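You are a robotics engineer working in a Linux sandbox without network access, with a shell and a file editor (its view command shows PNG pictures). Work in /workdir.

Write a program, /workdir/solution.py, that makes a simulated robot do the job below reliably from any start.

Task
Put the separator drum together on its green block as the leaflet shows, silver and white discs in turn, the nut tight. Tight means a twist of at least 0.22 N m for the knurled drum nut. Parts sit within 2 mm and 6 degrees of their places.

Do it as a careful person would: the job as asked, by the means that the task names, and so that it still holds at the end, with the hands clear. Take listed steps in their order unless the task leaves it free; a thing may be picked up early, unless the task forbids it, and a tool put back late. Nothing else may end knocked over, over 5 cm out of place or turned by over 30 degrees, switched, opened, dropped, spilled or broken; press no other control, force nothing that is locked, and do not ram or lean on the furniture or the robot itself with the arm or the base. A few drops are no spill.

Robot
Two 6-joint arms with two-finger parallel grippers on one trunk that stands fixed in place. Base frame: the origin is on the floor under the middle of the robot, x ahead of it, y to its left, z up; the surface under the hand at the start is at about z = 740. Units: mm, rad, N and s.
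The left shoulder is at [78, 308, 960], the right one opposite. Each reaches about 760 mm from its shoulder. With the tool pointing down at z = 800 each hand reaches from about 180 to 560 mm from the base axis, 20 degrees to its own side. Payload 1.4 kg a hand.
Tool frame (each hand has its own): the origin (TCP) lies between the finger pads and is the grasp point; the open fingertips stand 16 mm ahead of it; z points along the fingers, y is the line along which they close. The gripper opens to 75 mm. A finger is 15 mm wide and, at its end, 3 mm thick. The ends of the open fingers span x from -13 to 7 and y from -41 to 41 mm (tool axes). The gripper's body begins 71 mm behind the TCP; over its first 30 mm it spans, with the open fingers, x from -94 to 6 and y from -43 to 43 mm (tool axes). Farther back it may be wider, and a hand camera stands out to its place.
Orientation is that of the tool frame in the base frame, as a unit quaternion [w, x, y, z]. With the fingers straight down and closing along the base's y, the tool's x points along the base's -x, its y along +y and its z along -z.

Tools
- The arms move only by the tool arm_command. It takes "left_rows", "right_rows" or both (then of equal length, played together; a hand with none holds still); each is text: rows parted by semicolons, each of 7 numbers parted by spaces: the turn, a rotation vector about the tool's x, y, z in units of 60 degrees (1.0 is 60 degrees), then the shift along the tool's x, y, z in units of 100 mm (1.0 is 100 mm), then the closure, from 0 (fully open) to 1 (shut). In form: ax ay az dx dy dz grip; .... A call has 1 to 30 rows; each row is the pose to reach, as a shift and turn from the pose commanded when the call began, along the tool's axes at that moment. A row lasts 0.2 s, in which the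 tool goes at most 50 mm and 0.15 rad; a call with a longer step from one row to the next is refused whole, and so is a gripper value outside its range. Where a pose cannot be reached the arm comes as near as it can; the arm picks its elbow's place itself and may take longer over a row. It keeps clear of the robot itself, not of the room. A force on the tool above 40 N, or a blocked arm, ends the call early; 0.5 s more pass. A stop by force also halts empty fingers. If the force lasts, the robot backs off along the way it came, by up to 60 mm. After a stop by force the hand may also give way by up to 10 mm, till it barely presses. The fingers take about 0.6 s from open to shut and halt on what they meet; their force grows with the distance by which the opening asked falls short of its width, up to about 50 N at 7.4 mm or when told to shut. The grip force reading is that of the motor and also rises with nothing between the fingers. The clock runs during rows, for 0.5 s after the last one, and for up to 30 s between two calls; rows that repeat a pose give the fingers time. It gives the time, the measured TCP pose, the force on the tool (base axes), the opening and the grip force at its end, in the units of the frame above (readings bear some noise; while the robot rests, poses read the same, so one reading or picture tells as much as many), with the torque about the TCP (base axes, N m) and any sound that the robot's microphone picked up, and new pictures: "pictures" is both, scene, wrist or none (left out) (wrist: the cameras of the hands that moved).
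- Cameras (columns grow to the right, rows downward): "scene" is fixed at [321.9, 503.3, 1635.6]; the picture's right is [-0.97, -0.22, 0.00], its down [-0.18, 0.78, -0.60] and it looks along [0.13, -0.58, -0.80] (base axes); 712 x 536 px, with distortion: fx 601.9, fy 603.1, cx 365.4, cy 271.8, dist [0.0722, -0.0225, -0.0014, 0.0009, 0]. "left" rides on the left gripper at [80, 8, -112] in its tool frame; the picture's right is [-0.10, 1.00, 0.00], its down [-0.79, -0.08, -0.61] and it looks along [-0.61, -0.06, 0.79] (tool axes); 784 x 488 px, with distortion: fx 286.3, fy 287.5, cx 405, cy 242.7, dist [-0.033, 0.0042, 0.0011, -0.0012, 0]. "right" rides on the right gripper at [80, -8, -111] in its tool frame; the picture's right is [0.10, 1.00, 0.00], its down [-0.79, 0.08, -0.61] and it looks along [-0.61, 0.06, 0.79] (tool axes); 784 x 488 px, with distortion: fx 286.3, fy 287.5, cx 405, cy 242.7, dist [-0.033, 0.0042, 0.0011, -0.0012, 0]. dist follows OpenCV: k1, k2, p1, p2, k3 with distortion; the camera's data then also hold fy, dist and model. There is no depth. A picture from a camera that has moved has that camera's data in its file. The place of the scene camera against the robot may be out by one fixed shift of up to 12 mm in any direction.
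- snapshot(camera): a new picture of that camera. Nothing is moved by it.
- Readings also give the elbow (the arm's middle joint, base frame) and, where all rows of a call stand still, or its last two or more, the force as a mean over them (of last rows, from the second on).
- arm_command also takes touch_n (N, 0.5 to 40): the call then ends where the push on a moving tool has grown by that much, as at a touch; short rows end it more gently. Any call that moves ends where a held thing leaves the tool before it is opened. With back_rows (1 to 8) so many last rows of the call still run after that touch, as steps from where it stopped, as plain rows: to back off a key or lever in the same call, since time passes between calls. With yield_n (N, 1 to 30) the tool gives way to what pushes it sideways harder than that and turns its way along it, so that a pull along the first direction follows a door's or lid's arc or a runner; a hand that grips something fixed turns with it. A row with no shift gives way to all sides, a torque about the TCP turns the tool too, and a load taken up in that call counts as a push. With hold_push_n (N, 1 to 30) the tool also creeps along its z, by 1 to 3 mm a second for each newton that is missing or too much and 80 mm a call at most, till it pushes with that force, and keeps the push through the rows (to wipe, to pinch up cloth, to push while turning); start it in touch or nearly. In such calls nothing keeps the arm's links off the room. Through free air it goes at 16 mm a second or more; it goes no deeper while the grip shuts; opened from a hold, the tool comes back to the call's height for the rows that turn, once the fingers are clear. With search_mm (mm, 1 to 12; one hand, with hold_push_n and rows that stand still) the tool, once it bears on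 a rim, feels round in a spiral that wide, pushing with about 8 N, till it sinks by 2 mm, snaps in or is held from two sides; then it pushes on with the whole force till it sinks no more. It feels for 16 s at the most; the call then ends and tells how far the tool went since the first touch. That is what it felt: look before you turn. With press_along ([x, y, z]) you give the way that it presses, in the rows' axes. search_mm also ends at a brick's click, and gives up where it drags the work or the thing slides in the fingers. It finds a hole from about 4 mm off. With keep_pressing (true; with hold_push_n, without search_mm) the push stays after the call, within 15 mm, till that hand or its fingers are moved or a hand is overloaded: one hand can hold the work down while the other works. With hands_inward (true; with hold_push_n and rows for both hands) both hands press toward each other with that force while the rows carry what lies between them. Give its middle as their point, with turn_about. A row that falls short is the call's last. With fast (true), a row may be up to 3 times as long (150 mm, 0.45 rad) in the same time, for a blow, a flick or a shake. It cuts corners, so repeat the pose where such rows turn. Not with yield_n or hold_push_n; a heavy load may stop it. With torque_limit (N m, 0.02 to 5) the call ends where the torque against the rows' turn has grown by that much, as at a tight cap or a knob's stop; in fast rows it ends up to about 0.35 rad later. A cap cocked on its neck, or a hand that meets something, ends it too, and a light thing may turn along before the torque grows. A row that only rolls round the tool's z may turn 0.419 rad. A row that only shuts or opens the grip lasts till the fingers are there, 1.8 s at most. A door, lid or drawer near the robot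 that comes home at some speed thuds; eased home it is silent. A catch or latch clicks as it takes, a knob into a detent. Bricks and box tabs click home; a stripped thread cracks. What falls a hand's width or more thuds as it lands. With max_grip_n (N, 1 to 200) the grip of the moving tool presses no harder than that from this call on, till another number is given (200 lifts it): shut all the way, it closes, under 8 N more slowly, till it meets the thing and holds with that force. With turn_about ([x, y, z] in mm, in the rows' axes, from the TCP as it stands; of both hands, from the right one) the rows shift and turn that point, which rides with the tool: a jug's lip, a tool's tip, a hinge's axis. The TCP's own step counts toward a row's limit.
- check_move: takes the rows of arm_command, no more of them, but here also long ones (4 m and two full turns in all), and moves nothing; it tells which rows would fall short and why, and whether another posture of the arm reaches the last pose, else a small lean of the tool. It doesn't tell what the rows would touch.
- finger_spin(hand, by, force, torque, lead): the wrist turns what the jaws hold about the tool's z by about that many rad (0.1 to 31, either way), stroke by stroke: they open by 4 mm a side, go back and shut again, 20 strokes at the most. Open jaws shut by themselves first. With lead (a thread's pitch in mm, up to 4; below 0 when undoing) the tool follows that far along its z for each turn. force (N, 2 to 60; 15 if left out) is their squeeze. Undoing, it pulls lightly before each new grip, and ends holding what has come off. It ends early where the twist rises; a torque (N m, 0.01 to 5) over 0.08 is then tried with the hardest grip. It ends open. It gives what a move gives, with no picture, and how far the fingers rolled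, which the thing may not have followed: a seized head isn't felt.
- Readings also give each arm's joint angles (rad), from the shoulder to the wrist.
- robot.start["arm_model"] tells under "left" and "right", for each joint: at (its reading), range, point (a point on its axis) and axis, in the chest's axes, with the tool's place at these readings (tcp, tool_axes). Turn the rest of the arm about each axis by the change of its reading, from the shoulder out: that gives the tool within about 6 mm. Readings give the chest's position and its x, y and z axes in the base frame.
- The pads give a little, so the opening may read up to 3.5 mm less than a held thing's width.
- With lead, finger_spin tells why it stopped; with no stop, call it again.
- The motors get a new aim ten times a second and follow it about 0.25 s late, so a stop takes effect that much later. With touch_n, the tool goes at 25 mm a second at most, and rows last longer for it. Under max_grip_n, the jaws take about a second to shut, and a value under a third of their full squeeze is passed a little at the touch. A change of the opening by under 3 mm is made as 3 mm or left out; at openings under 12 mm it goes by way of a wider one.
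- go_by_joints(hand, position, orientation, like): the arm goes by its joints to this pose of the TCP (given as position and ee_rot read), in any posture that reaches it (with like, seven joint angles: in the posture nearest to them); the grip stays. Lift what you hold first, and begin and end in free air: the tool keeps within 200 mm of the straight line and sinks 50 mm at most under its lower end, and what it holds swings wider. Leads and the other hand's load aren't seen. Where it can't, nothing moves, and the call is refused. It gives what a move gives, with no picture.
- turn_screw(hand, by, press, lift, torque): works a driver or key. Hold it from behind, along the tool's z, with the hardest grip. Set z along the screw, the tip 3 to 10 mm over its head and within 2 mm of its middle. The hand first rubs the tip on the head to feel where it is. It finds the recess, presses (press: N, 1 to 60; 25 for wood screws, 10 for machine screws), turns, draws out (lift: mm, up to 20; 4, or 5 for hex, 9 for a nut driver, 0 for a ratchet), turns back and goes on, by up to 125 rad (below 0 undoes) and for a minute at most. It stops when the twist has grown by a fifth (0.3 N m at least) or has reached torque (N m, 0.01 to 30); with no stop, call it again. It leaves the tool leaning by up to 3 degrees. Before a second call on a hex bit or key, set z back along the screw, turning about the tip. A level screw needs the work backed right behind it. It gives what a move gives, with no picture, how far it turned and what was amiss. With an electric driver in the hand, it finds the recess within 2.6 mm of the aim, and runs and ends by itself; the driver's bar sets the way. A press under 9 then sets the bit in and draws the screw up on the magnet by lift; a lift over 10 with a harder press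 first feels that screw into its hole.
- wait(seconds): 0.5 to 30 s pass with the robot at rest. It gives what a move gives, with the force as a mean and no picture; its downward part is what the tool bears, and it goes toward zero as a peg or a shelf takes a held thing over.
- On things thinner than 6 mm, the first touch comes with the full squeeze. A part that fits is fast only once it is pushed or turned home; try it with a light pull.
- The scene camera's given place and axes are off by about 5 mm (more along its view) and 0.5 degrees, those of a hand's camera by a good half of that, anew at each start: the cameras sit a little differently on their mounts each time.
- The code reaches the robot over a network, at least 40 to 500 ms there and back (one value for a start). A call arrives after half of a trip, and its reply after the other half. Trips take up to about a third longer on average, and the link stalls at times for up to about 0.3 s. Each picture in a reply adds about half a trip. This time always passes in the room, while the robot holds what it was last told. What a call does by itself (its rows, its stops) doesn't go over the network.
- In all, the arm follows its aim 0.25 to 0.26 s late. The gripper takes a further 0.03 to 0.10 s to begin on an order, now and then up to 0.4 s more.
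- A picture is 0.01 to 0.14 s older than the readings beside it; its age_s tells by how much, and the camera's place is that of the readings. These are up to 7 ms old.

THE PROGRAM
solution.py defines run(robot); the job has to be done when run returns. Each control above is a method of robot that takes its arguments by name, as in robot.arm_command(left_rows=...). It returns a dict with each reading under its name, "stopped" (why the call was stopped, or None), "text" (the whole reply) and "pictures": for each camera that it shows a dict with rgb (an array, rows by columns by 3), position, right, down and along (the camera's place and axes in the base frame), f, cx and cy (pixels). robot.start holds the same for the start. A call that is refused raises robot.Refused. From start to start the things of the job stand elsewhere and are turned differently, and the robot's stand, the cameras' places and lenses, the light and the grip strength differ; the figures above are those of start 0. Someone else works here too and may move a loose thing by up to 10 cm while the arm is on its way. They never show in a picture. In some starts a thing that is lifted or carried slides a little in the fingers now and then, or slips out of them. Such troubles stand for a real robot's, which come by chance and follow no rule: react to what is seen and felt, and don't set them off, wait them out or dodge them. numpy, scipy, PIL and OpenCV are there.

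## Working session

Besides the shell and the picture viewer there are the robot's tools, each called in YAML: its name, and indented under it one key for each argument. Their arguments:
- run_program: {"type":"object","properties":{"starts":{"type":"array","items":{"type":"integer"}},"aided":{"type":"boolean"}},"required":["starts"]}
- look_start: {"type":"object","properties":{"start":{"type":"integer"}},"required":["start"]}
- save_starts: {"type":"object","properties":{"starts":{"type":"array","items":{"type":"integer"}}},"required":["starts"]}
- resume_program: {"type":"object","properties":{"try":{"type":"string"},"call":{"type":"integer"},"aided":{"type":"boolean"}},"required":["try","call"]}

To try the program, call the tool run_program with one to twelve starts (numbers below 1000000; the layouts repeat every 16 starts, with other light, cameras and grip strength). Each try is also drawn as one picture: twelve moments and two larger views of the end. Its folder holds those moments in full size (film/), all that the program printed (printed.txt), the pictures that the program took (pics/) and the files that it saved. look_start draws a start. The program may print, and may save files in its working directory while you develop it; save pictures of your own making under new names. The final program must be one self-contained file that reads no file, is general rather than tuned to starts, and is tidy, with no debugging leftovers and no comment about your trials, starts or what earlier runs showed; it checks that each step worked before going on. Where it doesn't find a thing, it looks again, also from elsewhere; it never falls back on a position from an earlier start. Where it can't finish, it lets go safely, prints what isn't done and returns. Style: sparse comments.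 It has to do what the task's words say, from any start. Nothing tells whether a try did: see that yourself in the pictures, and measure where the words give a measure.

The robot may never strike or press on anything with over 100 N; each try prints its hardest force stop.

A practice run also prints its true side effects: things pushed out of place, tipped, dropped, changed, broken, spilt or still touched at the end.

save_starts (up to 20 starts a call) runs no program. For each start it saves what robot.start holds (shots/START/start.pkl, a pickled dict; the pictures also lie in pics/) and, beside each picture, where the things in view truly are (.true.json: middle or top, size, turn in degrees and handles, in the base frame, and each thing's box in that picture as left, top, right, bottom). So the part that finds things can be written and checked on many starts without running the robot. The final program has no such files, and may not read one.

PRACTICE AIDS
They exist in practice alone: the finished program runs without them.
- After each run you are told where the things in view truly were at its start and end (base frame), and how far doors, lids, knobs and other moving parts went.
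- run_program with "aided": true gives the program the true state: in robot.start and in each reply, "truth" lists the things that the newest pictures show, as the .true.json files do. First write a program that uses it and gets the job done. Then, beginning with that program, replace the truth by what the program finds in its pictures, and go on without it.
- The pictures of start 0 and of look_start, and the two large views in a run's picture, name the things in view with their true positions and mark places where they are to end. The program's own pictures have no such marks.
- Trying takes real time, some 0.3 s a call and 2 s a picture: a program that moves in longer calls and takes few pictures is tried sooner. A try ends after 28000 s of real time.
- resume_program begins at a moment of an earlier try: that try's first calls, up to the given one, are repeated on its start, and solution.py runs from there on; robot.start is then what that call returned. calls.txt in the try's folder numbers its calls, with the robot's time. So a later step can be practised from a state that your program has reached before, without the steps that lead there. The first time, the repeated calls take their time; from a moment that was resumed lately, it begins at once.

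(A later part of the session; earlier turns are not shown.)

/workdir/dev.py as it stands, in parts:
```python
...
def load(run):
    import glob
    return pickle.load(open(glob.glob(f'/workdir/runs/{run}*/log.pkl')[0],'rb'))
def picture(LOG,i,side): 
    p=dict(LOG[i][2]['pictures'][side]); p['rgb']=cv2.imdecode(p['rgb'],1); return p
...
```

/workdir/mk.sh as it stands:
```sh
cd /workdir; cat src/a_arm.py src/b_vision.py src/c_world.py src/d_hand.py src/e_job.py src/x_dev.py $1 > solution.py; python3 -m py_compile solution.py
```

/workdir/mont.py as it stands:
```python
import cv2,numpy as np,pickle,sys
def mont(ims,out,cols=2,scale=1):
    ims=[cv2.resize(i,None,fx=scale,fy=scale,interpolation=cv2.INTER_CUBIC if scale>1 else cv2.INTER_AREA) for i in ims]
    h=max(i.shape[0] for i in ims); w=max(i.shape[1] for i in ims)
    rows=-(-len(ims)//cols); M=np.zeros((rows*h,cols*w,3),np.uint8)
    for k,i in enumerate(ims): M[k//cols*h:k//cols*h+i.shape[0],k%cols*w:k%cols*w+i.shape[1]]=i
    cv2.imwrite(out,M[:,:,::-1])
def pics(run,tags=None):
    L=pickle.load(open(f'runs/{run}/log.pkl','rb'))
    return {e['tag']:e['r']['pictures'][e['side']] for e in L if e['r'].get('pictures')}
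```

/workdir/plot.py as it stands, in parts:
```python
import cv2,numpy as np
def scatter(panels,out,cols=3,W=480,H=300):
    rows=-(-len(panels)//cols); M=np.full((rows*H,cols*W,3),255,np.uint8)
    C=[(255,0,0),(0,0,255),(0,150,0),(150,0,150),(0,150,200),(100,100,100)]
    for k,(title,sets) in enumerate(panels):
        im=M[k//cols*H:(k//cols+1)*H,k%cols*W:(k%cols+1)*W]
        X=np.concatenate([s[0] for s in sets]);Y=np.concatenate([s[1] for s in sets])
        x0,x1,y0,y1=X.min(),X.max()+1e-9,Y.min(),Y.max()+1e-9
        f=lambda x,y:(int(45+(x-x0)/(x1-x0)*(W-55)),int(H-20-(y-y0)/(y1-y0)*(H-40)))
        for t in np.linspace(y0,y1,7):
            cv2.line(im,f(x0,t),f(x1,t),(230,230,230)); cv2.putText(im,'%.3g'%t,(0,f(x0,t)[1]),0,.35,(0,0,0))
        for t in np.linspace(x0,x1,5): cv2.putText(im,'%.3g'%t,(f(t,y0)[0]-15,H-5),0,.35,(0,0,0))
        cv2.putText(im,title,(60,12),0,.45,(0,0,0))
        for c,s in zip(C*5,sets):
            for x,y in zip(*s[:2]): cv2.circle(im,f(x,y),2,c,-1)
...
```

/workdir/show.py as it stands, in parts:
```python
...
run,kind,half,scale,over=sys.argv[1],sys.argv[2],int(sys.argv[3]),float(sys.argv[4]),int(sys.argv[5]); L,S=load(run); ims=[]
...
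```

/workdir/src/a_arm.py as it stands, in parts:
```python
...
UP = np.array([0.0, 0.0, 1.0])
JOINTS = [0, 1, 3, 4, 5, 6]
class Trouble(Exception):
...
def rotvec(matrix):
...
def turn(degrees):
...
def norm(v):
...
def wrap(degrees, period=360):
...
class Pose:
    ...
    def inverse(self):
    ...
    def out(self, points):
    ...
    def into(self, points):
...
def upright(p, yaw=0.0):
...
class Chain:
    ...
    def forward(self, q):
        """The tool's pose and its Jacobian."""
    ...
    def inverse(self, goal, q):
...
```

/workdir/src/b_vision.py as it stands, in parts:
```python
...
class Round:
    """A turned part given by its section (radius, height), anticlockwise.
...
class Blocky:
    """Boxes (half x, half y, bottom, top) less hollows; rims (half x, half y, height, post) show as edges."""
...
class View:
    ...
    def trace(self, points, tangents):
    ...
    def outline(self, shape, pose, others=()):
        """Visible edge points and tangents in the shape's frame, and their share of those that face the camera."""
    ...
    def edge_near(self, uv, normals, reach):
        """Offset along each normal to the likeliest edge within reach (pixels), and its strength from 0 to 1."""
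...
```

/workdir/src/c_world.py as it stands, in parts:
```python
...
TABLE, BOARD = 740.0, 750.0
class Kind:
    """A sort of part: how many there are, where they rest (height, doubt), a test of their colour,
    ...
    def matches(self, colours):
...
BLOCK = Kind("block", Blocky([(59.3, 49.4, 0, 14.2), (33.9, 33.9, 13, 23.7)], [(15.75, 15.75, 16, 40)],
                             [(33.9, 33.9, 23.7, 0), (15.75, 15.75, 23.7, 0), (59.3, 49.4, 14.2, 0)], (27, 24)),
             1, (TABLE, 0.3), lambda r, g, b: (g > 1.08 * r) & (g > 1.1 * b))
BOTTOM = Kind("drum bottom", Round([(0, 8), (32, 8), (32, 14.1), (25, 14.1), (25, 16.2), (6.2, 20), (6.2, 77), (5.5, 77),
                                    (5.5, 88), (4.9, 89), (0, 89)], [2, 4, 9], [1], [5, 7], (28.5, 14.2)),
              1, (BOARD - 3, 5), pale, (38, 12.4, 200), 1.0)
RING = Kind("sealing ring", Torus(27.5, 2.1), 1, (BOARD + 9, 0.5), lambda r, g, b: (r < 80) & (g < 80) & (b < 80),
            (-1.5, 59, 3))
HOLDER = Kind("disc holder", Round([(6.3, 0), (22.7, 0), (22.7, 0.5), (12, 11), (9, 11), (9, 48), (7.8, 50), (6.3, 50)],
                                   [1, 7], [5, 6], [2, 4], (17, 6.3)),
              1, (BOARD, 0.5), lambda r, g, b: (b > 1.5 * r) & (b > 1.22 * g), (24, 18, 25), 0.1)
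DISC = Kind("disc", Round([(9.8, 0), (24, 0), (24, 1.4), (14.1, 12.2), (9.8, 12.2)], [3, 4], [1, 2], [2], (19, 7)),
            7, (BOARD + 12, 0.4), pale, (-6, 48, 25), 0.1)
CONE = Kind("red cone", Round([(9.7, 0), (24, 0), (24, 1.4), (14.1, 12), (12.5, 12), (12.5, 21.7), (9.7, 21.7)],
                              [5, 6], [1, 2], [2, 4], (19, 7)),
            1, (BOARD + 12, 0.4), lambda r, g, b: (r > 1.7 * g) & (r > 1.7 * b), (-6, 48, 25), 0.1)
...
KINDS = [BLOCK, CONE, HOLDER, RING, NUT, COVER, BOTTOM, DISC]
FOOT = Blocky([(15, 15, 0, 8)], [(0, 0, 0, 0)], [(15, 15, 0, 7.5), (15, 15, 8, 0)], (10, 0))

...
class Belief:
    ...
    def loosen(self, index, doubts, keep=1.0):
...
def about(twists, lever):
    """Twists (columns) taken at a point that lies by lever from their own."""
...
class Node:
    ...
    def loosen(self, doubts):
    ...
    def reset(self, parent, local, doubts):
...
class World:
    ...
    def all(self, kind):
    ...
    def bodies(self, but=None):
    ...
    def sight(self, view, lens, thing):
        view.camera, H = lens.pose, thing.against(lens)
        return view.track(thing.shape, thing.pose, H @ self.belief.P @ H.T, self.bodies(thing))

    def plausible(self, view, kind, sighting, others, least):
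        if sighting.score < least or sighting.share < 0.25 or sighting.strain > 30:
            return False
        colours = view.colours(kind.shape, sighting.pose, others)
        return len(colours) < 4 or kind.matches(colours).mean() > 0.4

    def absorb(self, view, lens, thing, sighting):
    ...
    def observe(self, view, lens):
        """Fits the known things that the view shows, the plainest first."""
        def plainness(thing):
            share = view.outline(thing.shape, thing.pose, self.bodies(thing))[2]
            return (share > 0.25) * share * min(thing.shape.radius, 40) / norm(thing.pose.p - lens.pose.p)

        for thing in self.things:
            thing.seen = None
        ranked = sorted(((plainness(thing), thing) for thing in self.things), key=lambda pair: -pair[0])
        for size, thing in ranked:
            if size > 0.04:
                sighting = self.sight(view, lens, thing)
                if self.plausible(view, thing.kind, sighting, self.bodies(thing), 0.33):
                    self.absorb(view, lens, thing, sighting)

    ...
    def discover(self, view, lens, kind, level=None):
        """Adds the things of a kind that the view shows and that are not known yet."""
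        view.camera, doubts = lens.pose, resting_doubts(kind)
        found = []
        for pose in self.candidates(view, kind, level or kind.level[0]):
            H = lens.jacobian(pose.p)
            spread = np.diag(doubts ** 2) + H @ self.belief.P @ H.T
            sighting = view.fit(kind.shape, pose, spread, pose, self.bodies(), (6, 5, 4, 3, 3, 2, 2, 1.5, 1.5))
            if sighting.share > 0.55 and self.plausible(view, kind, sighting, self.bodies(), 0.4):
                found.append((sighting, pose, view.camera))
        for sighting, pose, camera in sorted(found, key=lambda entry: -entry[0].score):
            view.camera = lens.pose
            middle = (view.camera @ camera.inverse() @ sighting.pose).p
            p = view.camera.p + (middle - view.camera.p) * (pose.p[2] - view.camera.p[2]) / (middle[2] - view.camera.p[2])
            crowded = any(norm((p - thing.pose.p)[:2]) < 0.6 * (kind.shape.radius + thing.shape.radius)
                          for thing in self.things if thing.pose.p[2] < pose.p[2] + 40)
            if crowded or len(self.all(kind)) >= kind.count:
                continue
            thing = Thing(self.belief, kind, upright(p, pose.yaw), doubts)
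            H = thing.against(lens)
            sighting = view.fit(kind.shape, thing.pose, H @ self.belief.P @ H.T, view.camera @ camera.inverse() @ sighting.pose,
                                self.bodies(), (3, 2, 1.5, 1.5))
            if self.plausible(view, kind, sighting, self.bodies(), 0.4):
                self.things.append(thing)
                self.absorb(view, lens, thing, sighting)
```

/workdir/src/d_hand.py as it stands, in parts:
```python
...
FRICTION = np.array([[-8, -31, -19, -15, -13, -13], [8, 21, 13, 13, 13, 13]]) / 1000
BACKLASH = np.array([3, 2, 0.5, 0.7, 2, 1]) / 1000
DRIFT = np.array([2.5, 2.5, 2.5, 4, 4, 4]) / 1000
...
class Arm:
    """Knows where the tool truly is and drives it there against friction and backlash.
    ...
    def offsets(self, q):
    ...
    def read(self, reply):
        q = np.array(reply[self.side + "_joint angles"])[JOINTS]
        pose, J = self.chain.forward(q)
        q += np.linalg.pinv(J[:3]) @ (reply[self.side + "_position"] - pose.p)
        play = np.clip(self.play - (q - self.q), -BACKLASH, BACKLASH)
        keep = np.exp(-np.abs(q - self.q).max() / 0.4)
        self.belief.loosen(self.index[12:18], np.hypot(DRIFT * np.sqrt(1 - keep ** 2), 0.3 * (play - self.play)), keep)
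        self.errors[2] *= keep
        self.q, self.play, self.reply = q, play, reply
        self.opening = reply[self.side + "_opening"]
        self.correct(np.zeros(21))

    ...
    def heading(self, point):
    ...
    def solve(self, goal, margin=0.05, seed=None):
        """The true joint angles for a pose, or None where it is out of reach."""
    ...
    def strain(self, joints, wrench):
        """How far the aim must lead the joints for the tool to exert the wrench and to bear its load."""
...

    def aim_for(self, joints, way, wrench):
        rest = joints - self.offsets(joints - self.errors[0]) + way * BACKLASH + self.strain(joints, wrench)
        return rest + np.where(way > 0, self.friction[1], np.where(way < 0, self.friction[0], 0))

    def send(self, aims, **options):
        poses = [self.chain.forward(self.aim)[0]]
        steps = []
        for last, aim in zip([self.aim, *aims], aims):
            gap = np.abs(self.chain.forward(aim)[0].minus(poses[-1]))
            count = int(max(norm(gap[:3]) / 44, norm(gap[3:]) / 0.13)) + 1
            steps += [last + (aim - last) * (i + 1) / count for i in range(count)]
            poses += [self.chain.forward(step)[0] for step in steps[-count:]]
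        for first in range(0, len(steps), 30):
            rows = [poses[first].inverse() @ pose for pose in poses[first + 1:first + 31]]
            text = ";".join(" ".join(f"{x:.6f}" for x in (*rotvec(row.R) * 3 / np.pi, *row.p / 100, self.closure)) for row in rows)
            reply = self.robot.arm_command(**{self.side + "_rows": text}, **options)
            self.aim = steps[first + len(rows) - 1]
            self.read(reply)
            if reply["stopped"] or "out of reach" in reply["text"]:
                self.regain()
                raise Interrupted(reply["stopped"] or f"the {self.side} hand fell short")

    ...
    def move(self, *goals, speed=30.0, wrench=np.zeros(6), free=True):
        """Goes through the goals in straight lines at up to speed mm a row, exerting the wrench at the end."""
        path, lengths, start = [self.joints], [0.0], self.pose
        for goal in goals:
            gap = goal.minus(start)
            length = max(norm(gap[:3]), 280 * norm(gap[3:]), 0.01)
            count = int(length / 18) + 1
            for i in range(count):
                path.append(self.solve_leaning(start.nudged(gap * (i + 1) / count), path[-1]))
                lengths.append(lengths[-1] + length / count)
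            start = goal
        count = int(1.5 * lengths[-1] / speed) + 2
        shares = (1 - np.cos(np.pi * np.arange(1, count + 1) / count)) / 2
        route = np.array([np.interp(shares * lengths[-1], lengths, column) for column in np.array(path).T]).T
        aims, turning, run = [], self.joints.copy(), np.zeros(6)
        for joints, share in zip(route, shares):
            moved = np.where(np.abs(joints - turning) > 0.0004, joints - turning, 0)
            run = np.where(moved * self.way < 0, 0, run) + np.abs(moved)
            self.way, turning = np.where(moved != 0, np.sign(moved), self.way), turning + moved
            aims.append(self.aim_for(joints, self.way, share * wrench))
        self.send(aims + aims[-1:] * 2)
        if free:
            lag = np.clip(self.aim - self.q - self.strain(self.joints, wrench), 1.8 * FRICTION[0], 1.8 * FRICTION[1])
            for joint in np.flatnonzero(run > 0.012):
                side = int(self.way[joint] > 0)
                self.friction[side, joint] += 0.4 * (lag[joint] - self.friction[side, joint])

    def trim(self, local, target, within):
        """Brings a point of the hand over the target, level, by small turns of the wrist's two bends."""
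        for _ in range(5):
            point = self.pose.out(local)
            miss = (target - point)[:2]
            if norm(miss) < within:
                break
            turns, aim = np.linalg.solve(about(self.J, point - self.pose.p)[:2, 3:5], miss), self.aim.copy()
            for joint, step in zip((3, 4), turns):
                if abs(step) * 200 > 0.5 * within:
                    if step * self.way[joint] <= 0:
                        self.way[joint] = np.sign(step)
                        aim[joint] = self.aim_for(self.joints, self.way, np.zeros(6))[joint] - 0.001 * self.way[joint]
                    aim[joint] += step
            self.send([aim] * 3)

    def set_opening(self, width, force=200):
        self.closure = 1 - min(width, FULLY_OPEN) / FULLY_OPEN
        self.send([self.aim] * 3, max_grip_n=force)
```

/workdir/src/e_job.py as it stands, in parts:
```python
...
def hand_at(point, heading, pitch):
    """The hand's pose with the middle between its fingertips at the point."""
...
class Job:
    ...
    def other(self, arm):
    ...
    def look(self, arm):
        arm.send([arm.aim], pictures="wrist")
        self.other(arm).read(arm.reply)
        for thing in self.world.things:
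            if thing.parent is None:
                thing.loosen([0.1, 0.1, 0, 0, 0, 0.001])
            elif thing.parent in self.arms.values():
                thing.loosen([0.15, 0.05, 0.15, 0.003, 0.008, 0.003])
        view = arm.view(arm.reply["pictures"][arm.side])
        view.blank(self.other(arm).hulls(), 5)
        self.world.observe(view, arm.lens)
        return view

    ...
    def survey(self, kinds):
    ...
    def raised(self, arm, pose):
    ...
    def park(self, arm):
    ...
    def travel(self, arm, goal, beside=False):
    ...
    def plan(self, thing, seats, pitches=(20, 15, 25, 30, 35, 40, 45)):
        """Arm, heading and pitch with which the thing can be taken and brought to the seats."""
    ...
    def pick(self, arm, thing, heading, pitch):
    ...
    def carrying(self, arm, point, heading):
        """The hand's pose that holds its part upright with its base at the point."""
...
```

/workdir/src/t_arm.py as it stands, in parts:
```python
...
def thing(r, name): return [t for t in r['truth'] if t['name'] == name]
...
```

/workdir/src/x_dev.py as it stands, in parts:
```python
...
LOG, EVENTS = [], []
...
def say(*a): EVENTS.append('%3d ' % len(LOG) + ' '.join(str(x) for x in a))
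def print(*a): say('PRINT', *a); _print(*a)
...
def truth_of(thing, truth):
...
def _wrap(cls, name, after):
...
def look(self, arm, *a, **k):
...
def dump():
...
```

```bash
cd /workdir; grep dither runs/008_start3/events.txt | sort -k3,3 -s | cut -c5-; python3 -c "
import pickle,numpy as np
from plot import scatter
R=np.array(pickle.load(open('runs/008_start3/R.pkl','rb')))
scatter([('j%d aim vs q'%(j+1),[(R[R[:,0]==j,1],R[R[:,0]==j,2])]) for j in (3,4,0,1)],'v/a.png',cols=2,W=600,H=330)"
```

```text
dither 0 [ 0.4 -0.4  1.9  0.8 -4.3  2.9] [-1.3 -1.  -2.5  3.4 -1.1 -0.8] [ 0.2 -0.4  1. ]
dither 0 [ 1.2  3.1 -0.4 10.9 -5.3  2.8] [-0.7 -3.2  0.8 -0.6 -0.1  2. ] [ 0.2 -0.1  1.2]
dither 0 [ -2.   -0.4   2.4  11.9 -10.1  12.1] [-0.8 -2.  -2.1  3.  -1.7 -3.2] [ 0.1 -0.2  1.3]
dither 0 [-3.9  1.2  1.3  5.6 -9.5 -5.3] [ 3.  -1.5  2.7 -2.4  1.8  5.2] [-0.6  1.1 -0. ]
dither 0 [  3.   -1.9   5.5 -10.6  -5.3   7.5] [-2.5 -1.2 -1.6  1.9  2.1  1.6] [ 0.7 -1.2  0.9]
dither 0 [-0.9  4.7 -1.3 -5.9  2.   8.3] [ 1.6 -2.8  1.2  2.9 -0.3 -0.2] [-1.1  0.3  0.7]
dither 0 [-6.8  1.2 -1.7  0.9 -0.6  1.6] [ 1.3  0.8 -3.3  1.   0.7  0.3] [0.4 0.7 0.6]
dither 0 [-4.3  0.8 -1.7 -8.2 -8.3  2.1] [ 2.2 -1.9  2.1 -0.9  0.4  0.8] [-0.7  0.8  0.2]
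dither 1 [  3.9   2.8  -2.1 -10.1  -5.    0.3] [-0.6 -7.   2.9  0.5 -1.7  3.6] [-0.5 -0.1  2.1]
dither 1 [ 2.7  0.3 -2.2 -7.4 -3.7  1.8] [ 0.1  0.8 -3.3 -1.7 -3.7  0.3] [0.9 1.2 0.8]
dither 1 [ 4.   2.3  0.8 -2.5 11.7 15.7] [-0.1 -2.6  0.8  2.3 -1.6  1.3] [-0.7 -0.   0.7]
dither 1 [-1.3 -3.5  5.2 -4.   2.6 -2.1] [-0.6  0.1 -2.7 -1.2  0.3  3.1] [1.1 0.3 0.9]
dither 1 [ 0.1  6.   0.6 -5.1 -3.  -8.7] [-0.2 -2.6  4.3 -1.8 -1.  -0.3] [-0.7 -0.2 -0. ]
dither 1 [  0.5  -1.8  -4.  -11.2   4.    7.9] [-0.8  0.1 -0.8  0.2 -1.9 -0.9] [0.2 0.  0.2]
dither 1 [ 2.1 -2.3  4.3  5.8  6.7  9.3] [ 1.1 -0.6  3.8 -7.2 -1.4 -0.4] [ 0.2  0.9 -0.4]
dither 1 [ 1.1  4.  -0.   8.3 11.2  9.2] [-2.5  0.5  6.7 -4.4 -3.4 -2.1] [-0.7 -1.  -2. ]
dither 2 [-7.  -0.7 -3.7 -5.9 -4.4 -2.5] [ 1.7 -1.8 -2.2  0.2 -0.9  2.6] [0.2 1.3 1.4]
dither 2 [-3.  -0.6 -0.5  4.3  1.7  2.8] [ 1.2 -1.3  6.  -4.9  0.2  0.2] [-0.7  0.2 -1. ]
dither 2 [ 5.4  3.9  1.1 -9.7 -0.   5.3] [ 0.6 -6.7  4.2  1.2 -0.3  0.8] [-1.1 -0.1  1.6]
dither 2 [  4.8   4.    1.9 -17.6   0.4   5.5] [-0.9 -6.   9.  -1.4 -0.3  1.5] [-1.7 -1.1 -0.1]
dither 2 [-3.8  1.9  1.7 10.4 -6.  13.5] [ 1.1  1.5 -6.8  3.4 -2.7 -0.6] [0.6 1.3 1.2]
dither 2 [ -0.5  -3.2   2.6 -10.2  -5.7   5. ] [-1.2 -1.7 -1.4  0.5 -1.4  0.1] [ 0.5 -0.1  1.2]
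dither 2 [  2.4   2.5   0.2 -11.4  -1.1  -6.2] [-1.4  1.5 -1.9  1.7 -1.3 -0.8] [ 0.2 -0.4 -0.2]
dither 2 [-7.1  3.7  1.   3.4  3.   3.1] [ 1.4 -5.3  8.  -0.6 -0.7  2.9] [-2.1  0.  -0.1]
```

View /workdir/v/a.png

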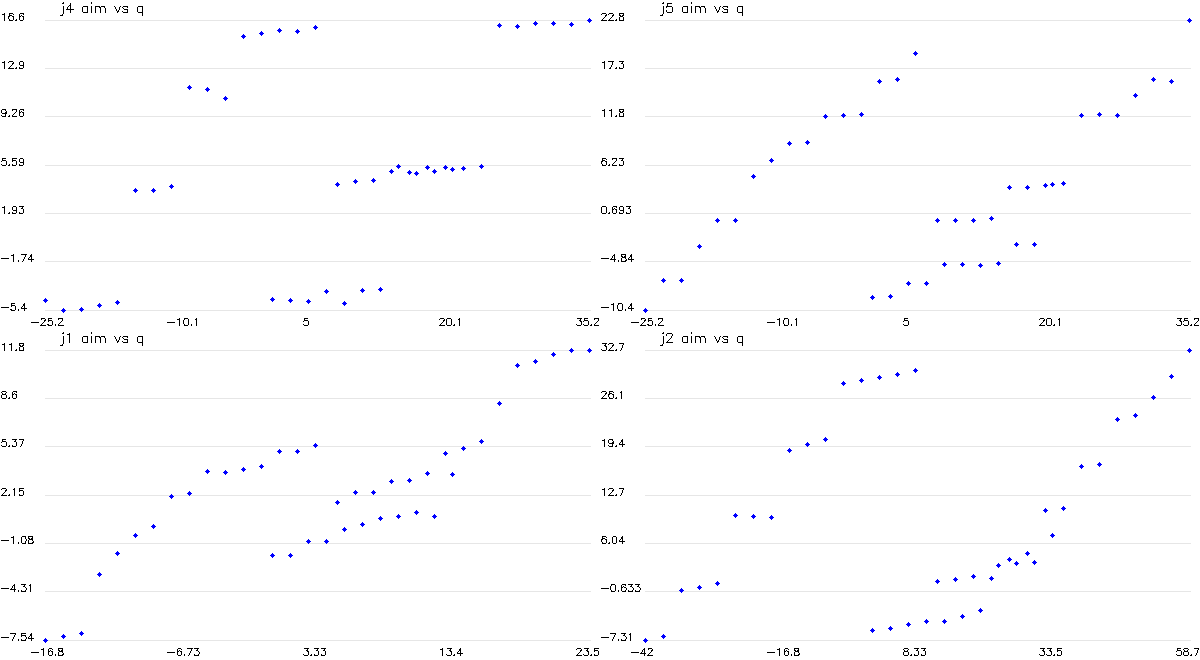

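```bash
cd /workdir; cat > x2.py <<'EOF'
@guarded
def run(robot):
    J=Job(robot); a=J.arms['right']; p=np.array([480,-120,880.])
    a.move(hand_at(p,a.heading(p),25)); R=[]; rng=np.random.default_rng(0)
    half=(FRICTION[1]-FRICTION[0])/2; centre=a.q.copy()
    for i in range(240):
        mid=a.q+FRICTION.mean(0); q0=a.q.copy()
        sg=np.where(rng.random(6)<.5+np.clip((centre-a.q)*15,-.5,.5),1,-1); amp=rng.uniform(1,2.6,6)*sg
        on=np.zeros(6); on[[[3,4],[0,2],[3,4],[1,5]][i%4]]=1; rep=1+(i%4==2)
        a.send([mid+half*amp*on]*rep+[mid]*1)
        for j in range(6): R.append((j,rep,amp[j]*on[j],(a.q-q0)[j]*1000))
    pickle.dump(R,open('R.pkl','wb'))
EOF
sh mk.sh x2.py
```

```text
(no output)
```

run_program:
  starts: [3]
  aided: true

```text
start 3: the program ran to its end; ended at 268 s after 241 calls; force stops 0; side effects: none; picture: runs/009_start3/film.png
truly, at the start (base frame, mm): green drum block middle [486.0, 83.0, 752.0], turned 11.0 degrees; drum bottom middle [537.0, -84.0, 794.0], turned 12.0 degrees; rubber sealing ring middle [443.0, -210.0, 761.0], turned 0.0 degrees; disc holder middle [537.0, -210.0, 775.0], turned 0.0 degrees; silver disc middle [370.0, 302.0, 768.0], turned -3.0 degrees; white disc middle [366.0, 222.0, 768.0], turned -3.0 degrees; silver disc middle [449.0, 377.0, 768.0], turned -3.0 degrees; white disc middle [518.0, 293.0, 768.0], turned -3.0 degrees; silver disc middle [513.0, 213.0, 768.0], turned -3.0 degrees; white disc middle [439.0, 218.0, 768.0], turned -3.0 degrees; silver disc middle [375.0, 382.0, 768.0], turned -3.0 degrees; red dividing cone middle [444.0, 298.0, 773.0], turned -3.0 degrees; drum cover middle [391.0, -88.0, 779.0], turned 95.0 degrees; knurled drum nut middle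 [497.0, -148.0, 756.0], turned 0.0 degrees; peg board middle [444.0, 298.0, 760.0], turned -3.0 degrees; white drying board middle [485.0, -150.0, 749.0], turned 0.0 degrees
truly, at the end (base frame, mm): green drum block middle [486.0, 83.0, 752.0], turned 11.0 degrees; drum bottom middle [537.0, -84.0, 794.0], turned 12.0 degrees; rubber sealing ring middle [443.0, -210.0, 761.0], turned 0.0 degrees; disc holder middle [537.0, -210.0, 775.0], turned 0.0 degrees; silver disc middle [370.0, 302.0, 768.0], turned -3.0 degrees; white disc middle [366.0, 222.0, 768.0], turned -3.0 degrees; silver disc middle [449.0, 377.0, 768.0], turned -3.0 degrees; white disc middle [518.0, 293.0, 768.0], turned -3.0 degrees; silver disc middle [513.0, 213.0, 768.0], turned -3.0 degrees; white disc middle [439.0, 218.0, 768.0], turned -3.0 degrees; silver disc middle [375.0, 382.0, 768.0], turned -3.0 degrees; red dividing cone middle [444.0, 298.0, 773.0], turned -3.0 degrees; drum cover middle [391.0, -88.0, 779.0], turned 95.0 degrees; knurled drum nut middle [497.0, -148.0, 756.0], turned 0.0 degrees; white drying board middle [485.0, -150.0, 749.0], turned 0.0 degrees; peg board middle [444.0, 298.0, 760.0], turned -3.0 degrees
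```

```bash
cd /workdir; python3 -c "
import pickle,numpy as np
from plot import scatter
R=np.array(pickle.load(open('runs/009_start3/R.pkl','rb')))
scatter([('j%d pulse vs dq'%(j+1),[(R[m,2],R[m,3]) for m in ((R[:,0]==j)&(R[:,1]==1),(R[:,0]==j)&(R[:,1]==2))]) for j in range(6)],'v/a.png',cols=3,W=500,H=380)"
```

```text
(no output)
```

View /workdir/v/a.png

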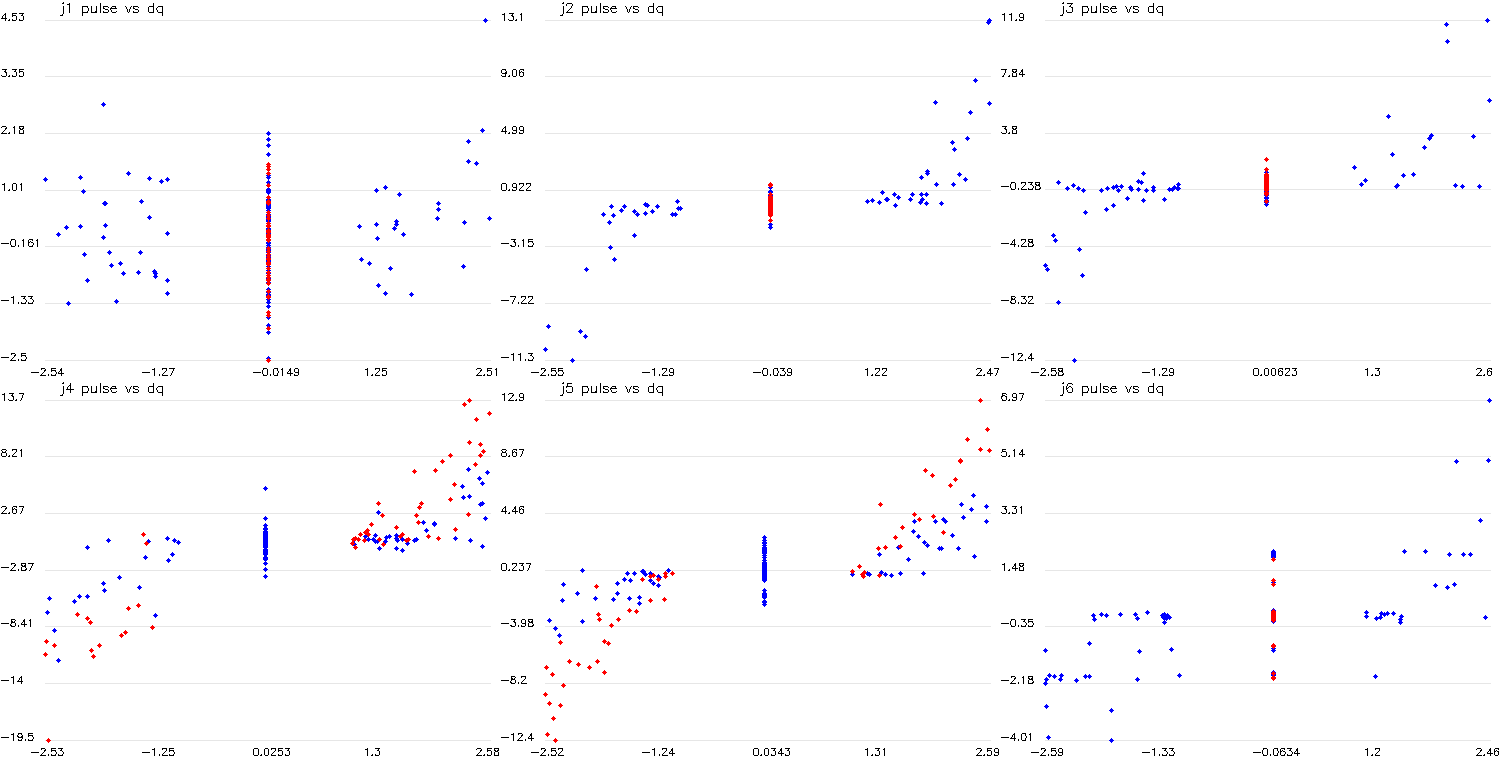

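```bash
cd /workdir; cat > t6.py <<'EOF'
from dev import *
L,S=load('009'); ch=Chain(L[0][2],'right')
for name,kw,r in L[20:36]:
    q=np.array(r['right_joint angles'])[JOINTS]; print(r['right_joint angles'],r['right_position'],r['right_ee_rot'],ch.forward(q)[0].p-r['right_position'])
L,S=load('007')
for s in S[-12:]:
    r=L[s[0]][2]; side=s[1]; ch=Chain(L[0][2],side); q=np.array(r[side+'_joint angles'])[JOINTS]; p=r['pictures'][side]; c=Pose(np.array([p[k] for k in('right','down','along')]).T,p['position'])
    l=ch.forward(q)[0].inverse()@c; print(side,l.p,rotvec(l.R)*1000,p['position'],p['age_s'])
EOF
python3 t6.py
```

```text
[0.408, 0.494, 0.0, 1.546, 0.627, 1.59, 0.003] [484.7, -119.3, 901.4] [0.232, -0.193, 0.953, 0.039] [ 0.13 -0.65  0.  ]
[0.41, 0.494, 0.0, 1.546, 0.627, 1.588, 0.002] [484.6, -118.8, 901.5] [0.232, -0.195, 0.952, 0.039] [-0.24 -0.04 -0.1 ]
[0.408, 0.494, 0.0, 1.546, 0.634, 1.588, 0.002] [483.2, -119.7, 901.0] [0.228, -0.195, 0.953, 0.039] [ 0.01 -0.64 -0.09]
[0.41, 0.494, 0.0, 1.546, 0.634, 1.588, 0.002] [483.0, -119.2, 901.0] [0.229, -0.195, 0.953, 0.039] [-0.15 -0.29 -0.09]
[0.41, 0.494, 0.0, 1.546, 0.642, 1.58, 0.002] [480.3, -118.3, 900.1] [0.224, -0.197, 0.954, 0.043] [ 0.31 -0.72  0.25]
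[0.41, 0.497, 0.0, 1.546, 0.642, 1.578, 0.0] [480.3, -118.5, 899.2] [0.223, -0.197, 0.954, 0.043] [ 0.05 -0.36 -0.17]
[0.41, 0.496, 0.0, 1.546, 0.648, 1.574, 0.002] [479.0, -118.9, 898.8] [0.219, -0.197, 0.955, 0.044] [-0.19  0.19  0.27]
[0.41, 0.496, 0.0, 1.552, 0.648, 1.576, 0.002] [477.4, -119.8, 896.9] [0.217, -0.197, 0.955, 0.043] [-0.08  0.08  0.31]
[0.408, 0.496, 0.0, 1.552, 0.651, 1.569, 0.002] [476.2, -119.2, 896.6] [0.214, -0.197, 0.956, 0.046] [ 0.37 -0.56  0.42]
[0.408, 0.496, 0.0, 1.552, 0.651, 1.567, 0.002] [476.3, -119.1, 896.6] [0.214, -0.198, 0.956, 0.047] [ 0.14 -0.36  0.42]
[0.408, 0.496, 0.0, 1.552, 0.649, 1.567, 0.002] [476.7, -118.8, 896.8] [0.216, -0.198, 0.955, 0.047] [ 0.17 -0.47  0.35]
[0.408, 0.496, 0.0, 1.546, 0.649, 1.567, 0.002] [478.4, -117.9, 898.8] [0.218, -0.197, 0.955, 0.047] [ 0.09 -0.67  0.21]
[0.408, 0.496, 0.0, 1.546, 0.649, 1.571, 0.002] [478.5, -119.1, 898.8] [0.218, -0.197, 0.955, 0.046] [ 0.26 -0.08  0.21]
[0.408, 0.496, 0.0, 1.546, 0.649, 1.571, 0.002] [478.5, -118.9, 899.1] [0.218, -0.197, 0.955, 0.046] [ 0.26 -0.28 -0.09]
[0.407, 0.496, 0.0, 1.546, 0.656, 1.569, 0.002] [477.3, -119.5, 898.5] [0.215, -0.197, 0.955, 0.045] [-0.01 -0.45  0.06]
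[0.408, 0.496, 0.0, 1.546, 0.656, 1.569, 0.002] [477.0, -119.0, 898.6] [0.215, -0.197, 0.955, 0.045] [ 0.11 -0.53 -0.04]
right [  80.49   -7.6  -109.97] [-535.26 -483.98 1414.85] [ 425.3 -287.5  919.9] 0.026
right [  80.75   -7.81 -109.87] [-532.89 -484.36 1416.27] [ 423.  -285.3  865.3] 0.052
right [  80.91   -7.81 -109.79] [-533.95 -483.68 1414.24] [ 425.8 -284.8  883.1] 0.033
right [  80.91   -7.51 -110.03] [-534.32 -482.36 1416.31] [ 341.4 -147.9  904.5] 0.05
left [  79.94    7.74 -110.97] [-496.7  -546.37 1601.17] [275.4  95.7 832.9] 0.052
left [  80.02    7.66 -110.88] [-496.24 -546.73 1601.37] [275.1  95.9 832.6] 0.048
left [  80.23    8.2  -110.99] [-495.91 -545.81 1602.13] [274.2  94.2 822.6] 0.025
left [  80.04    7.99 -111.19] [-496.51 -546.78 1601.9 ] [273.8  94.3 822.3] 0.035
right [  80.15   -7.75 -110.09] [-535.22 -484.59 1415.2 ] [ 341.7 -150.4  872.6] 0.045
left [  80.18    7.84 -111.07] [-496.69 -545.52 1601.99] [273.1  94.4 821.8] 0.043
right [  80.25   -7.83 -110.12] [-535.76 -483.6  1414.44] [ 340.3 -152.1  868.6] 0.041
left [  79.73    7.65 -110.81] [-498.46 -546.79 1600.72] [270.7  95.7 819.5] 0.053
```

```bash
cd /workdir
python3 - <<'EOF'
s=open('src/d_hand.py').read()
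a=s.index('    def aim_for(');b=s.index('    def send(')
s=s[:a]+'''    def lead(self, way):
        """By how much the aim must lead a joint against friction; for no way, the lead at which it rests."""
        return self.friction.mean(axis=0) + way * (self.friction[1] - self.friction[0]) / 2

    def aim_for(self, joints, wrench):
        reading = joints - self.offsets(joints - self.errors[0]) + self.way * BACKLASH
        return reading + self.strain(joints, wrench) + self.lead(self.way)

'''+s[b:]
s=s.replace('self.aim_for(joints, self.way, share * wrench)','self.aim_for(joints, share * wrench)')
a=s.index('    def trim(');b=s.index('    def set_opening(')
s=s[:a]+'''    def resting(self):
        self.way = np.zeros(6)
        return self.q + self.strain(self.joints, np.zeros(6))

    def turns_to(self, local, target):
        """The turns of the shoulder and the wrist's two bends that bring a point of the hand to the target."""
        point = self.pose.out(local)
        levers = about(self.J, point - self.pose.p)[:3, [1, 3, 4]]
        return np.linalg.solve(levers, target - point), norm(levers.T)

    def miss(self, local, target):
        """By how much the point would pass the target if the shoulder alone were lowered."""
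        turns, levers = self.turns_to(local, target)
        return norm((turns * levers)[1:])

    def trim(self, local, target, within):
        """Slow steps stick and jump, so the wrist is tapped into line with short pulses."""
        extra, last = np.zeros(2), np.zeros(2)
        for _ in range(10):
            turns, levers = (values[1:] for values in self.turns_to(local, target))
            wanted = np.sign(turns) * (np.abs(turns) * levers > 0.7 * within)
            if norm(turns * levers) < within:
                break
            extra = np.where(turns * last <= 0, 0, extra + 0.35 * (np.abs(turns) > 0.65 * np.abs(last)))
            pulse, last, rest = np.zeros(6), turns * np.abs(wanted), self.resting()
            pulse[3:5] = wanted * (1.35 + extra + np.minimum(np.abs(turns) / [0.006, 0.004], 2.5))
            self.send([rest + self.lead(pulse), rest + self.lead(0)])

    def dip(self, local, target, depth):
        """Lowers the point past the target by the shoulder alone; tells whether it got deep enough."""
        turns, levers = self.turns_to(local, target)
        aim = self.resting() + self.lead(np.array([0, 1, 0, 0, 0, 0]))
        self.way[1] = 1
        for step in (turns[0] + (depth + 1) / levers[0], 4 / levers[0], 4 / levers[0]):
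            aims = [aim + share * step * self.way for share in (0.25, 0.5, 0.75, 1, 1)]
            self.send(aims)
            aim = aims[-1]
            if self.pose.out(local)[2] < target[2] - 0.7 * depth:
                return True
        return False

    def shake(self, size, beats=8):
        """Rocks the wrist about its aim, which frees a part that sticks."""
        aim, a = self.aim, np.arange(beats) * np.pi / 2
        swings = size * np.linspace(1, 0.4, beats)[:, None] * np.c_[np.zeros((beats, 3)), np.cos(a), 1.5 * np.sin(a), np.cos(a)]
        self.send([*(aim + swings), aim])

'''+s[b:]
s=s.replace("np.hypot(DRIFT * np.sqrt(1 - keep ** 2), 0.3 * (play - self.play))","np.hypot(DRIFT * np.sqrt(1 - keep ** 2), 0.25 * (play - self.play))")
open('src/d_hand.py','w').write(s)

s=open('src/c_world.py').read()
a=s.index('BOTTOM = Kind');b=s.index('RING = Kind')
s=s[:a]+'''BOTTOM = Kind("drum bottom", Round([(0, 7.3), (32, 7.3), (32, 13.4), (25, 13.4), (25, 15.5), (6.2, 19.3), (6.2, 76.3),
                                    (5.5, 76.3), (5.5, 87.3), (4.9, 88.3), (0, 88.3)], [2, 4, 9], [1], [5, 7], (28.5, 13.5)),
              1, (BOARD - 3, 5), pale, (38, 12.4, 200), 0.6)
'''+s[b:]
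s=s.replace("FOOT = Blocky([(15, 15, 0, 8)], [(0, 0, 0, 0)], [(15, 15, 0, 7.5), (15, 15, 8, 0)], (10, 0))","FOOT = Blocky([(14.5, 14.5, 0, 7.3)], [(0, 0, 0, 0)], [(14.5, 14.5, 0, 6.8)], (10, 0))")
s=s.replace('''    def plausible(self, view, kind, sighting, others, least):
        if sighting.score < least or sighting.share < 0.25 or sighting.strain > 30:
            return False
        colours = view.colours(kind.shape, sighting.pose, others)
        return len(colours) < 4 or kind.matches(colours).mean() > 0.4
''','''    def plausible(self, view, kind, sighting, others, new=False):
        if sighting.score < (0.4 if new else 0.33) or sighting.share < (0.55 if new else 0.25) or sighting.strain > 30:
            return False
        colours = view.colours(kind.shape, sighting.pose, others)
        return kind.matches(colours).mean() > 0.4 if len(colours) >= 8 else not new
''').replace("self.bodies(thing), 0.33)","self.bodies(thing))").replace("if sighting.share > 0.55 and self.plausible(view, kind, sighting, self.bodies(), 0.4)","if self.plausible(view, kind, sighting, self.bodies(), new=True)").replace("self.bodies(), 0.4)","self.bodies(), new=True)")
open('src/c_world.py','w').write(s)

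s=open('src/e_job.py').read()
s=s.replace('''        view = arm.view(arm.reply''','''        self.world.belief.loosen(arm.index[12:18], np.full(6, 0.0005))
        view = arm.view(arm.reply''')
s+='''    # -- fitting

    def enter(self, arm, mouth, base, height, heading, gap=5.0, depth=5.0, within=0.45):
        """Lines the held part's mouth up with a point on the base's axis and lowers it past that point."""
        part = arm.held
        for attempt in range(4):
            placed = False
            for _ in range(5):
                local, target = part.local.out(UP * mouth), base.pose.out(UP * height)
                miss = arm.miss(local, target)
                if not placed or miss > 3.5 or abs(arm.pose.out(local)[2] - target[2] - gap) > 2.5:
                    arc = about(arm.J, target - arm.pose.p)[:3, 1]
                    arm.move(self.carrying(arm, target + arc / arc[2] * gap - UP * mouth, heading), speed=10)
                    placed, miss = True, arm.miss(local, target)
                elif miss < 1.3 * within:
                    break
                if miss < 3.5:
                    arm.trim(local, target, within)
                self.look(arm)
            if arm.dip(part.local.out(UP * mouth), base.pose.out(UP * height), depth):
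                return
            arm.shake(0.04)
            if part.pose.out(UP * mouth)[2] < target[2] - 0.7 * depth:
                return
            arm.move(arm.pose + UP * (gap + 4), speed=8, free=False)
            part.loosen([1, 0.3, 1, 0.02, 0.05, 0.02])
            self.look(arm)
        raise Trouble(f"the {part.kind.name} does not go on")

    def lower(self, arm, base, height, heading):
        """Lets the held part down the base's axis; returns by how much it stays above the height."""
        part, shaken = arm.held, 0
        while (left := base.pose.into(part.pose.p)[2] - height) > 1.5 and shaken < 3:
            step = min(left, 20)
            arm.move(self.carrying(arm, base.pose.out(UP * (height + left - step)), heading), speed=8, free=False)
            if base.pose.into(part.pose.p)[2] - height > left - 0.5 * step:
                arm.shake(0.04)
                shaken += 1
        return left

    def release(self, arm, base, height, doubt=2.0):
        part = arm.held
        arm.set_opening(part.kind.width + 16)
        arm.held = None
        part.reset(base, upright(UP * height, part.pose.yaw - base.pose.yaw), [0.7, 0.7, doubt, 0.01, 0.01, 0.001])
        arm.move(self.raised(arm, arm.pose), speed=15)

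    def foot_scores(self, view, bottom):
        """For each degree of the foot's turn against the bottom's frame, how well its corners fit the picture."""
        scores = []
        for yaw in range(90):
            pose = (bottom.seen.pose if bottom.seen else bottom.pose) @ upright([0, 0, 0], yaw)
            points, tangents, _ = view.outline(FOOT, pose, [(bottom.shape, pose)])
            offset, strength = view.edge_near(*view.trace(pose.out(points), tangents @ pose.R.T), 1.5)
            match, post = strength * np.exp(-(offset / 0.8) ** 2), np.abs(tangents[:, 2]) > 0.5
            scores.append(match[post].sum() / 15 + 0.5 * match[~post].sum() / max(len(match), 1))
        return np.array(scores)

'''
open('src/e_job.py','w').write(s)
EOF
cat >> src/x_dev.py <<'EOF'
_wrap(Arm, 'dip', lambda arm, r, ctx, local, target, depth: say('dip', r, ctx['pose'].out(local) - target, '->', arm.pose.out(local) - target, 'lag', ((arm.aim - arm.q) * 1000).round().astype(int)))
_wrap(Arm, 'shake', lambda arm, r, ctx, *a: say('shake', arm.pose.p - ctx['pose'].p))
def _trim(arm, local, target, within, f=Arm.trim):
    m, n = arm.miss(local, target), len(LOG); f(arm, local, target, within); say('trim %.2f -> %.2f in %d' % (m, arm.miss(local, target), len(LOG) - n))
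Arm.trim = _trim
def report(J, thing):
    truth = J.robot.last.get('truth'); t = truth_of(thing, truth); k = truth_of(J.world.all(BLOCK)[0], truth)
    say('== REPORT', thing.kind.name, 'seen' if thing.seen else 'UNSEEN', 'local', thing.local.p, 'tilt %.1f' % thing.local.tilt, t and (t['name'], np.array(t['centre']) - (k['centre'] if k else 0), t['foot_top_z'], t['tilt'], t['yaw'], t['size']))
EOF
sed -i "/^_wrap(Arm, 'trim'/d" src/x_dev.py
cat > x3.py <<'EOF'
def bottom(J):
    W=J.world; b=W.all(BOTTOM)[0]; k=W.all(BLOCK)[0]
    arm,h,p=J.plan(b,[k.pose.p+UP*16,k.pose.p+UP*110],(30,35,40)); say(arm.side,h,p)
    J.pick(arm,b,h,p); o=J.other(arm); hd=arm.heading(k.pose.p); away=1 if arm.side=='right' else -1
    J.travel(arm,J.carrying(arm,k.pose.p+UP*62,hd)); J.look(arm)
    ho=o.heading(k.pose.p)
    J.travel(o,hand_at(np.r_[(k.pose.p-turn(ho)@[105,0,0])[:2],805],ho,48),beside=True); sc=0
    for sw in (0,15,30):
        if sw: arm.move(J.carrying(arm,k.pose.p+UP*62,hd+away*sw))
        s=J.foot_scores(J.look(o),b); sc=sc+s; t=truth_of(b,J.robot.last['truth'])
        say('foot',s.argmax(),sc.argmax(),sc.max(),'true',(t['yaw']-b.pose.yaw)%90)
    J.park(o)
    need=wrap(k.pose.yaw-b.pose.yaw-sc.argmax()+away*30,90); hd+=need; say('need',need)
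    arm.move(J.carrying(arm,k.pose.p+UP*50,hd)); J.look(arm)
    J.enter(arm,0,k,23.7,hd); say('left',J.lower(arm,k,16.4,hd)); J.release(arm,k,16.4); J.look(arm); report(J,b)
def part(J,thing,mouths,seat,drop):
    b=J.world.all(BOTTOM)[0]
    arm,h,p=J.plan(thing,[b.pose.p+UP*seat,b.pose.p+UP*112]); say('PLAN',thing.kind.name,arm.side,h,p)
    J.pick(arm,thing,h,p); hd=arm.heading(b.pose.p)
    J.travel(arm,J.carrying(arm,b.pose.p+UP*112,hd)); J.look(arm)
    for mouth,height,kw in mouths:
        if height-mouth<60: J.lower(arm,b,height-mouth+12,hd); J.look(arm)
        J.enter(arm,mouth,b,height,hd,**kw)
    say('left',J.lower(arm,b,seat+drop,hd)); J.look(arm); J.release(arm,b,seat,3); J.look(arm); report(J,thing)
@guarded
def run(robot):
    J=Job(robot); W=J.world; J.survey(KINDS); bottom(J)
    part(J,W.all(RING)[0],[(0,17.5,dict(gap=6,depth=1))],13.4,3)
    part(J,W.all(HOLDER)[0],[(0,88.3,{})],16,3)
    D=sorted(W.all(DISC),key=lambda d:d.pose.p[0])
    for i,d in enumerate(D): part(J,d,[(10,66,dict(within=.8))],18+3*i,6)
    part(J,W.all(CONE)[0],[(10,66,dict(within=.8))],39,4)
EOF
sh mk.sh x3.py
```

```text
(no output)
```

run_program:
  starts: [0]
  aided: true

```text
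start 0: the program ran to its end; ended at 86 s after 44 calls; force stops 0; side effects: none; picture: runs/010_start0/film.png
truly, at the start (base frame, mm): green drum block middle [454.0, -79.0, 752.0], turned -158.0 degrees; drum bottom middle [556.0, -270.0, 794.0], turned -19.0 degrees; rubber sealing ring middle [431.0, -356.0, 761.0], turned 1.0 degrees; disc holder middle [525.0, -354.0, 775.0], turned 1.0 degrees; silver disc middle [377.0, 134.0, 768.0], turned 2.0 degrees; white disc middle [380.0, 54.0, 768.0], turned 2.0 degrees; silver disc middle [449.0, 216.0, 768.0], turned 2.0 degrees; white disc middle [525.0, 139.0, 768.0], turned 2.0 degrees; silver disc middle [528.0, 59.0, 768.0], turned 2.0 degrees; white disc middle [454.0, 57.0, 768.0], turned 2.0 degrees; silver disc middle [375.0, 214.0, 768.0], turned 2.0 degrees; red dividing cone middle [451.0, 136.0, 773.0], turned 2.0 degrees; drum cover middle [391.0, -261.0, 779.0], turned -64.0 degrees; knurled drum nut middle [484.0, -293.0, 756.0], turned 1.0 degrees; white drying board middle [472.0, -295.0, 749.0], turned 1.0 degrees; noodle machine crank middle [574.0, 644.0, 927.0], turned to 0.0 degrees (shut 0.0, open 360.0)
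truly, at the end (base frame, mm): green drum block middle [454.0, -79.0, 752.0], turned -158.0 degrees; drum bottom middle [453.0, -79.0, 800.0], turned 20.0 degrees; rubber sealing ring middle [437.0, -357.0, 761.0], turned 3.0 degrees; disc holder middle [524.0, -354.0, 775.0], turned 1.0 degrees; silver disc middle [377.0, 134.0, 768.0], turned 2.0 degrees; white disc middle [380.0, 54.0, 768.0], turned 2.0 degrees; silver disc middle [449.0, 216.0, 768.0], turned 2.0 degrees; white disc middle [525.0, 139.0, 768.0], turned 2.0 degrees; silver disc middle [528.0, 59.0, 768.0], turned 2.0 degrees; white disc middle [454.0, 57.0, 768.0], turned 2.0 degrees; silver disc middle [375.0, 214.0, 768.0], turned 2.0 degrees; red dividing cone middle [451.0, 136.0, 773.0], turned 2.0 degrees; drum cover middle [391.0, -260.0, 779.0], turned -64.0 degrees; knurled drum nut middle [484.0, -293.0, 756.0], turned 1.0 degrees; white drying board middle [472.0, -295.0, 749.0], turned 1.0 degrees; peg board middle [451.0, 136.0, 760.0], turned 2.0 degrees
truly, parts that move: noodle machine crank turns from 0 (shut) to 360 (open) degrees: 0 at the start, 0 to 0 on the way, 0 at the end
olution.py", line 998, in pick
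    arm.move(arm.pose + UP * 30, speed=8, free=False)
    ~~~~~~~~^^^^^^^^^^^^^^^^^^^^^^^^^^^^^^^^^^^^^^^^^
  File "solution.py", line 1093, in g
    r = f(self, *a, **k); after(self, r, ctx, *a, **k); return r
  File "solution.py", line 805, in move
    self.send(aims + aims[-1:] * 2)
    ~~~~~~~~~^^^^^^^^^^^^^^^^^^^^^^
  File "solution.py", line 777, in send
    raise Interrupted(reply["stopped"] or f"the {self.side} hand fell short")
<run_path>.Interrupted: stopped in row 7 (right hand): the held thing left the tool; the commanded pose is now the measured one
```

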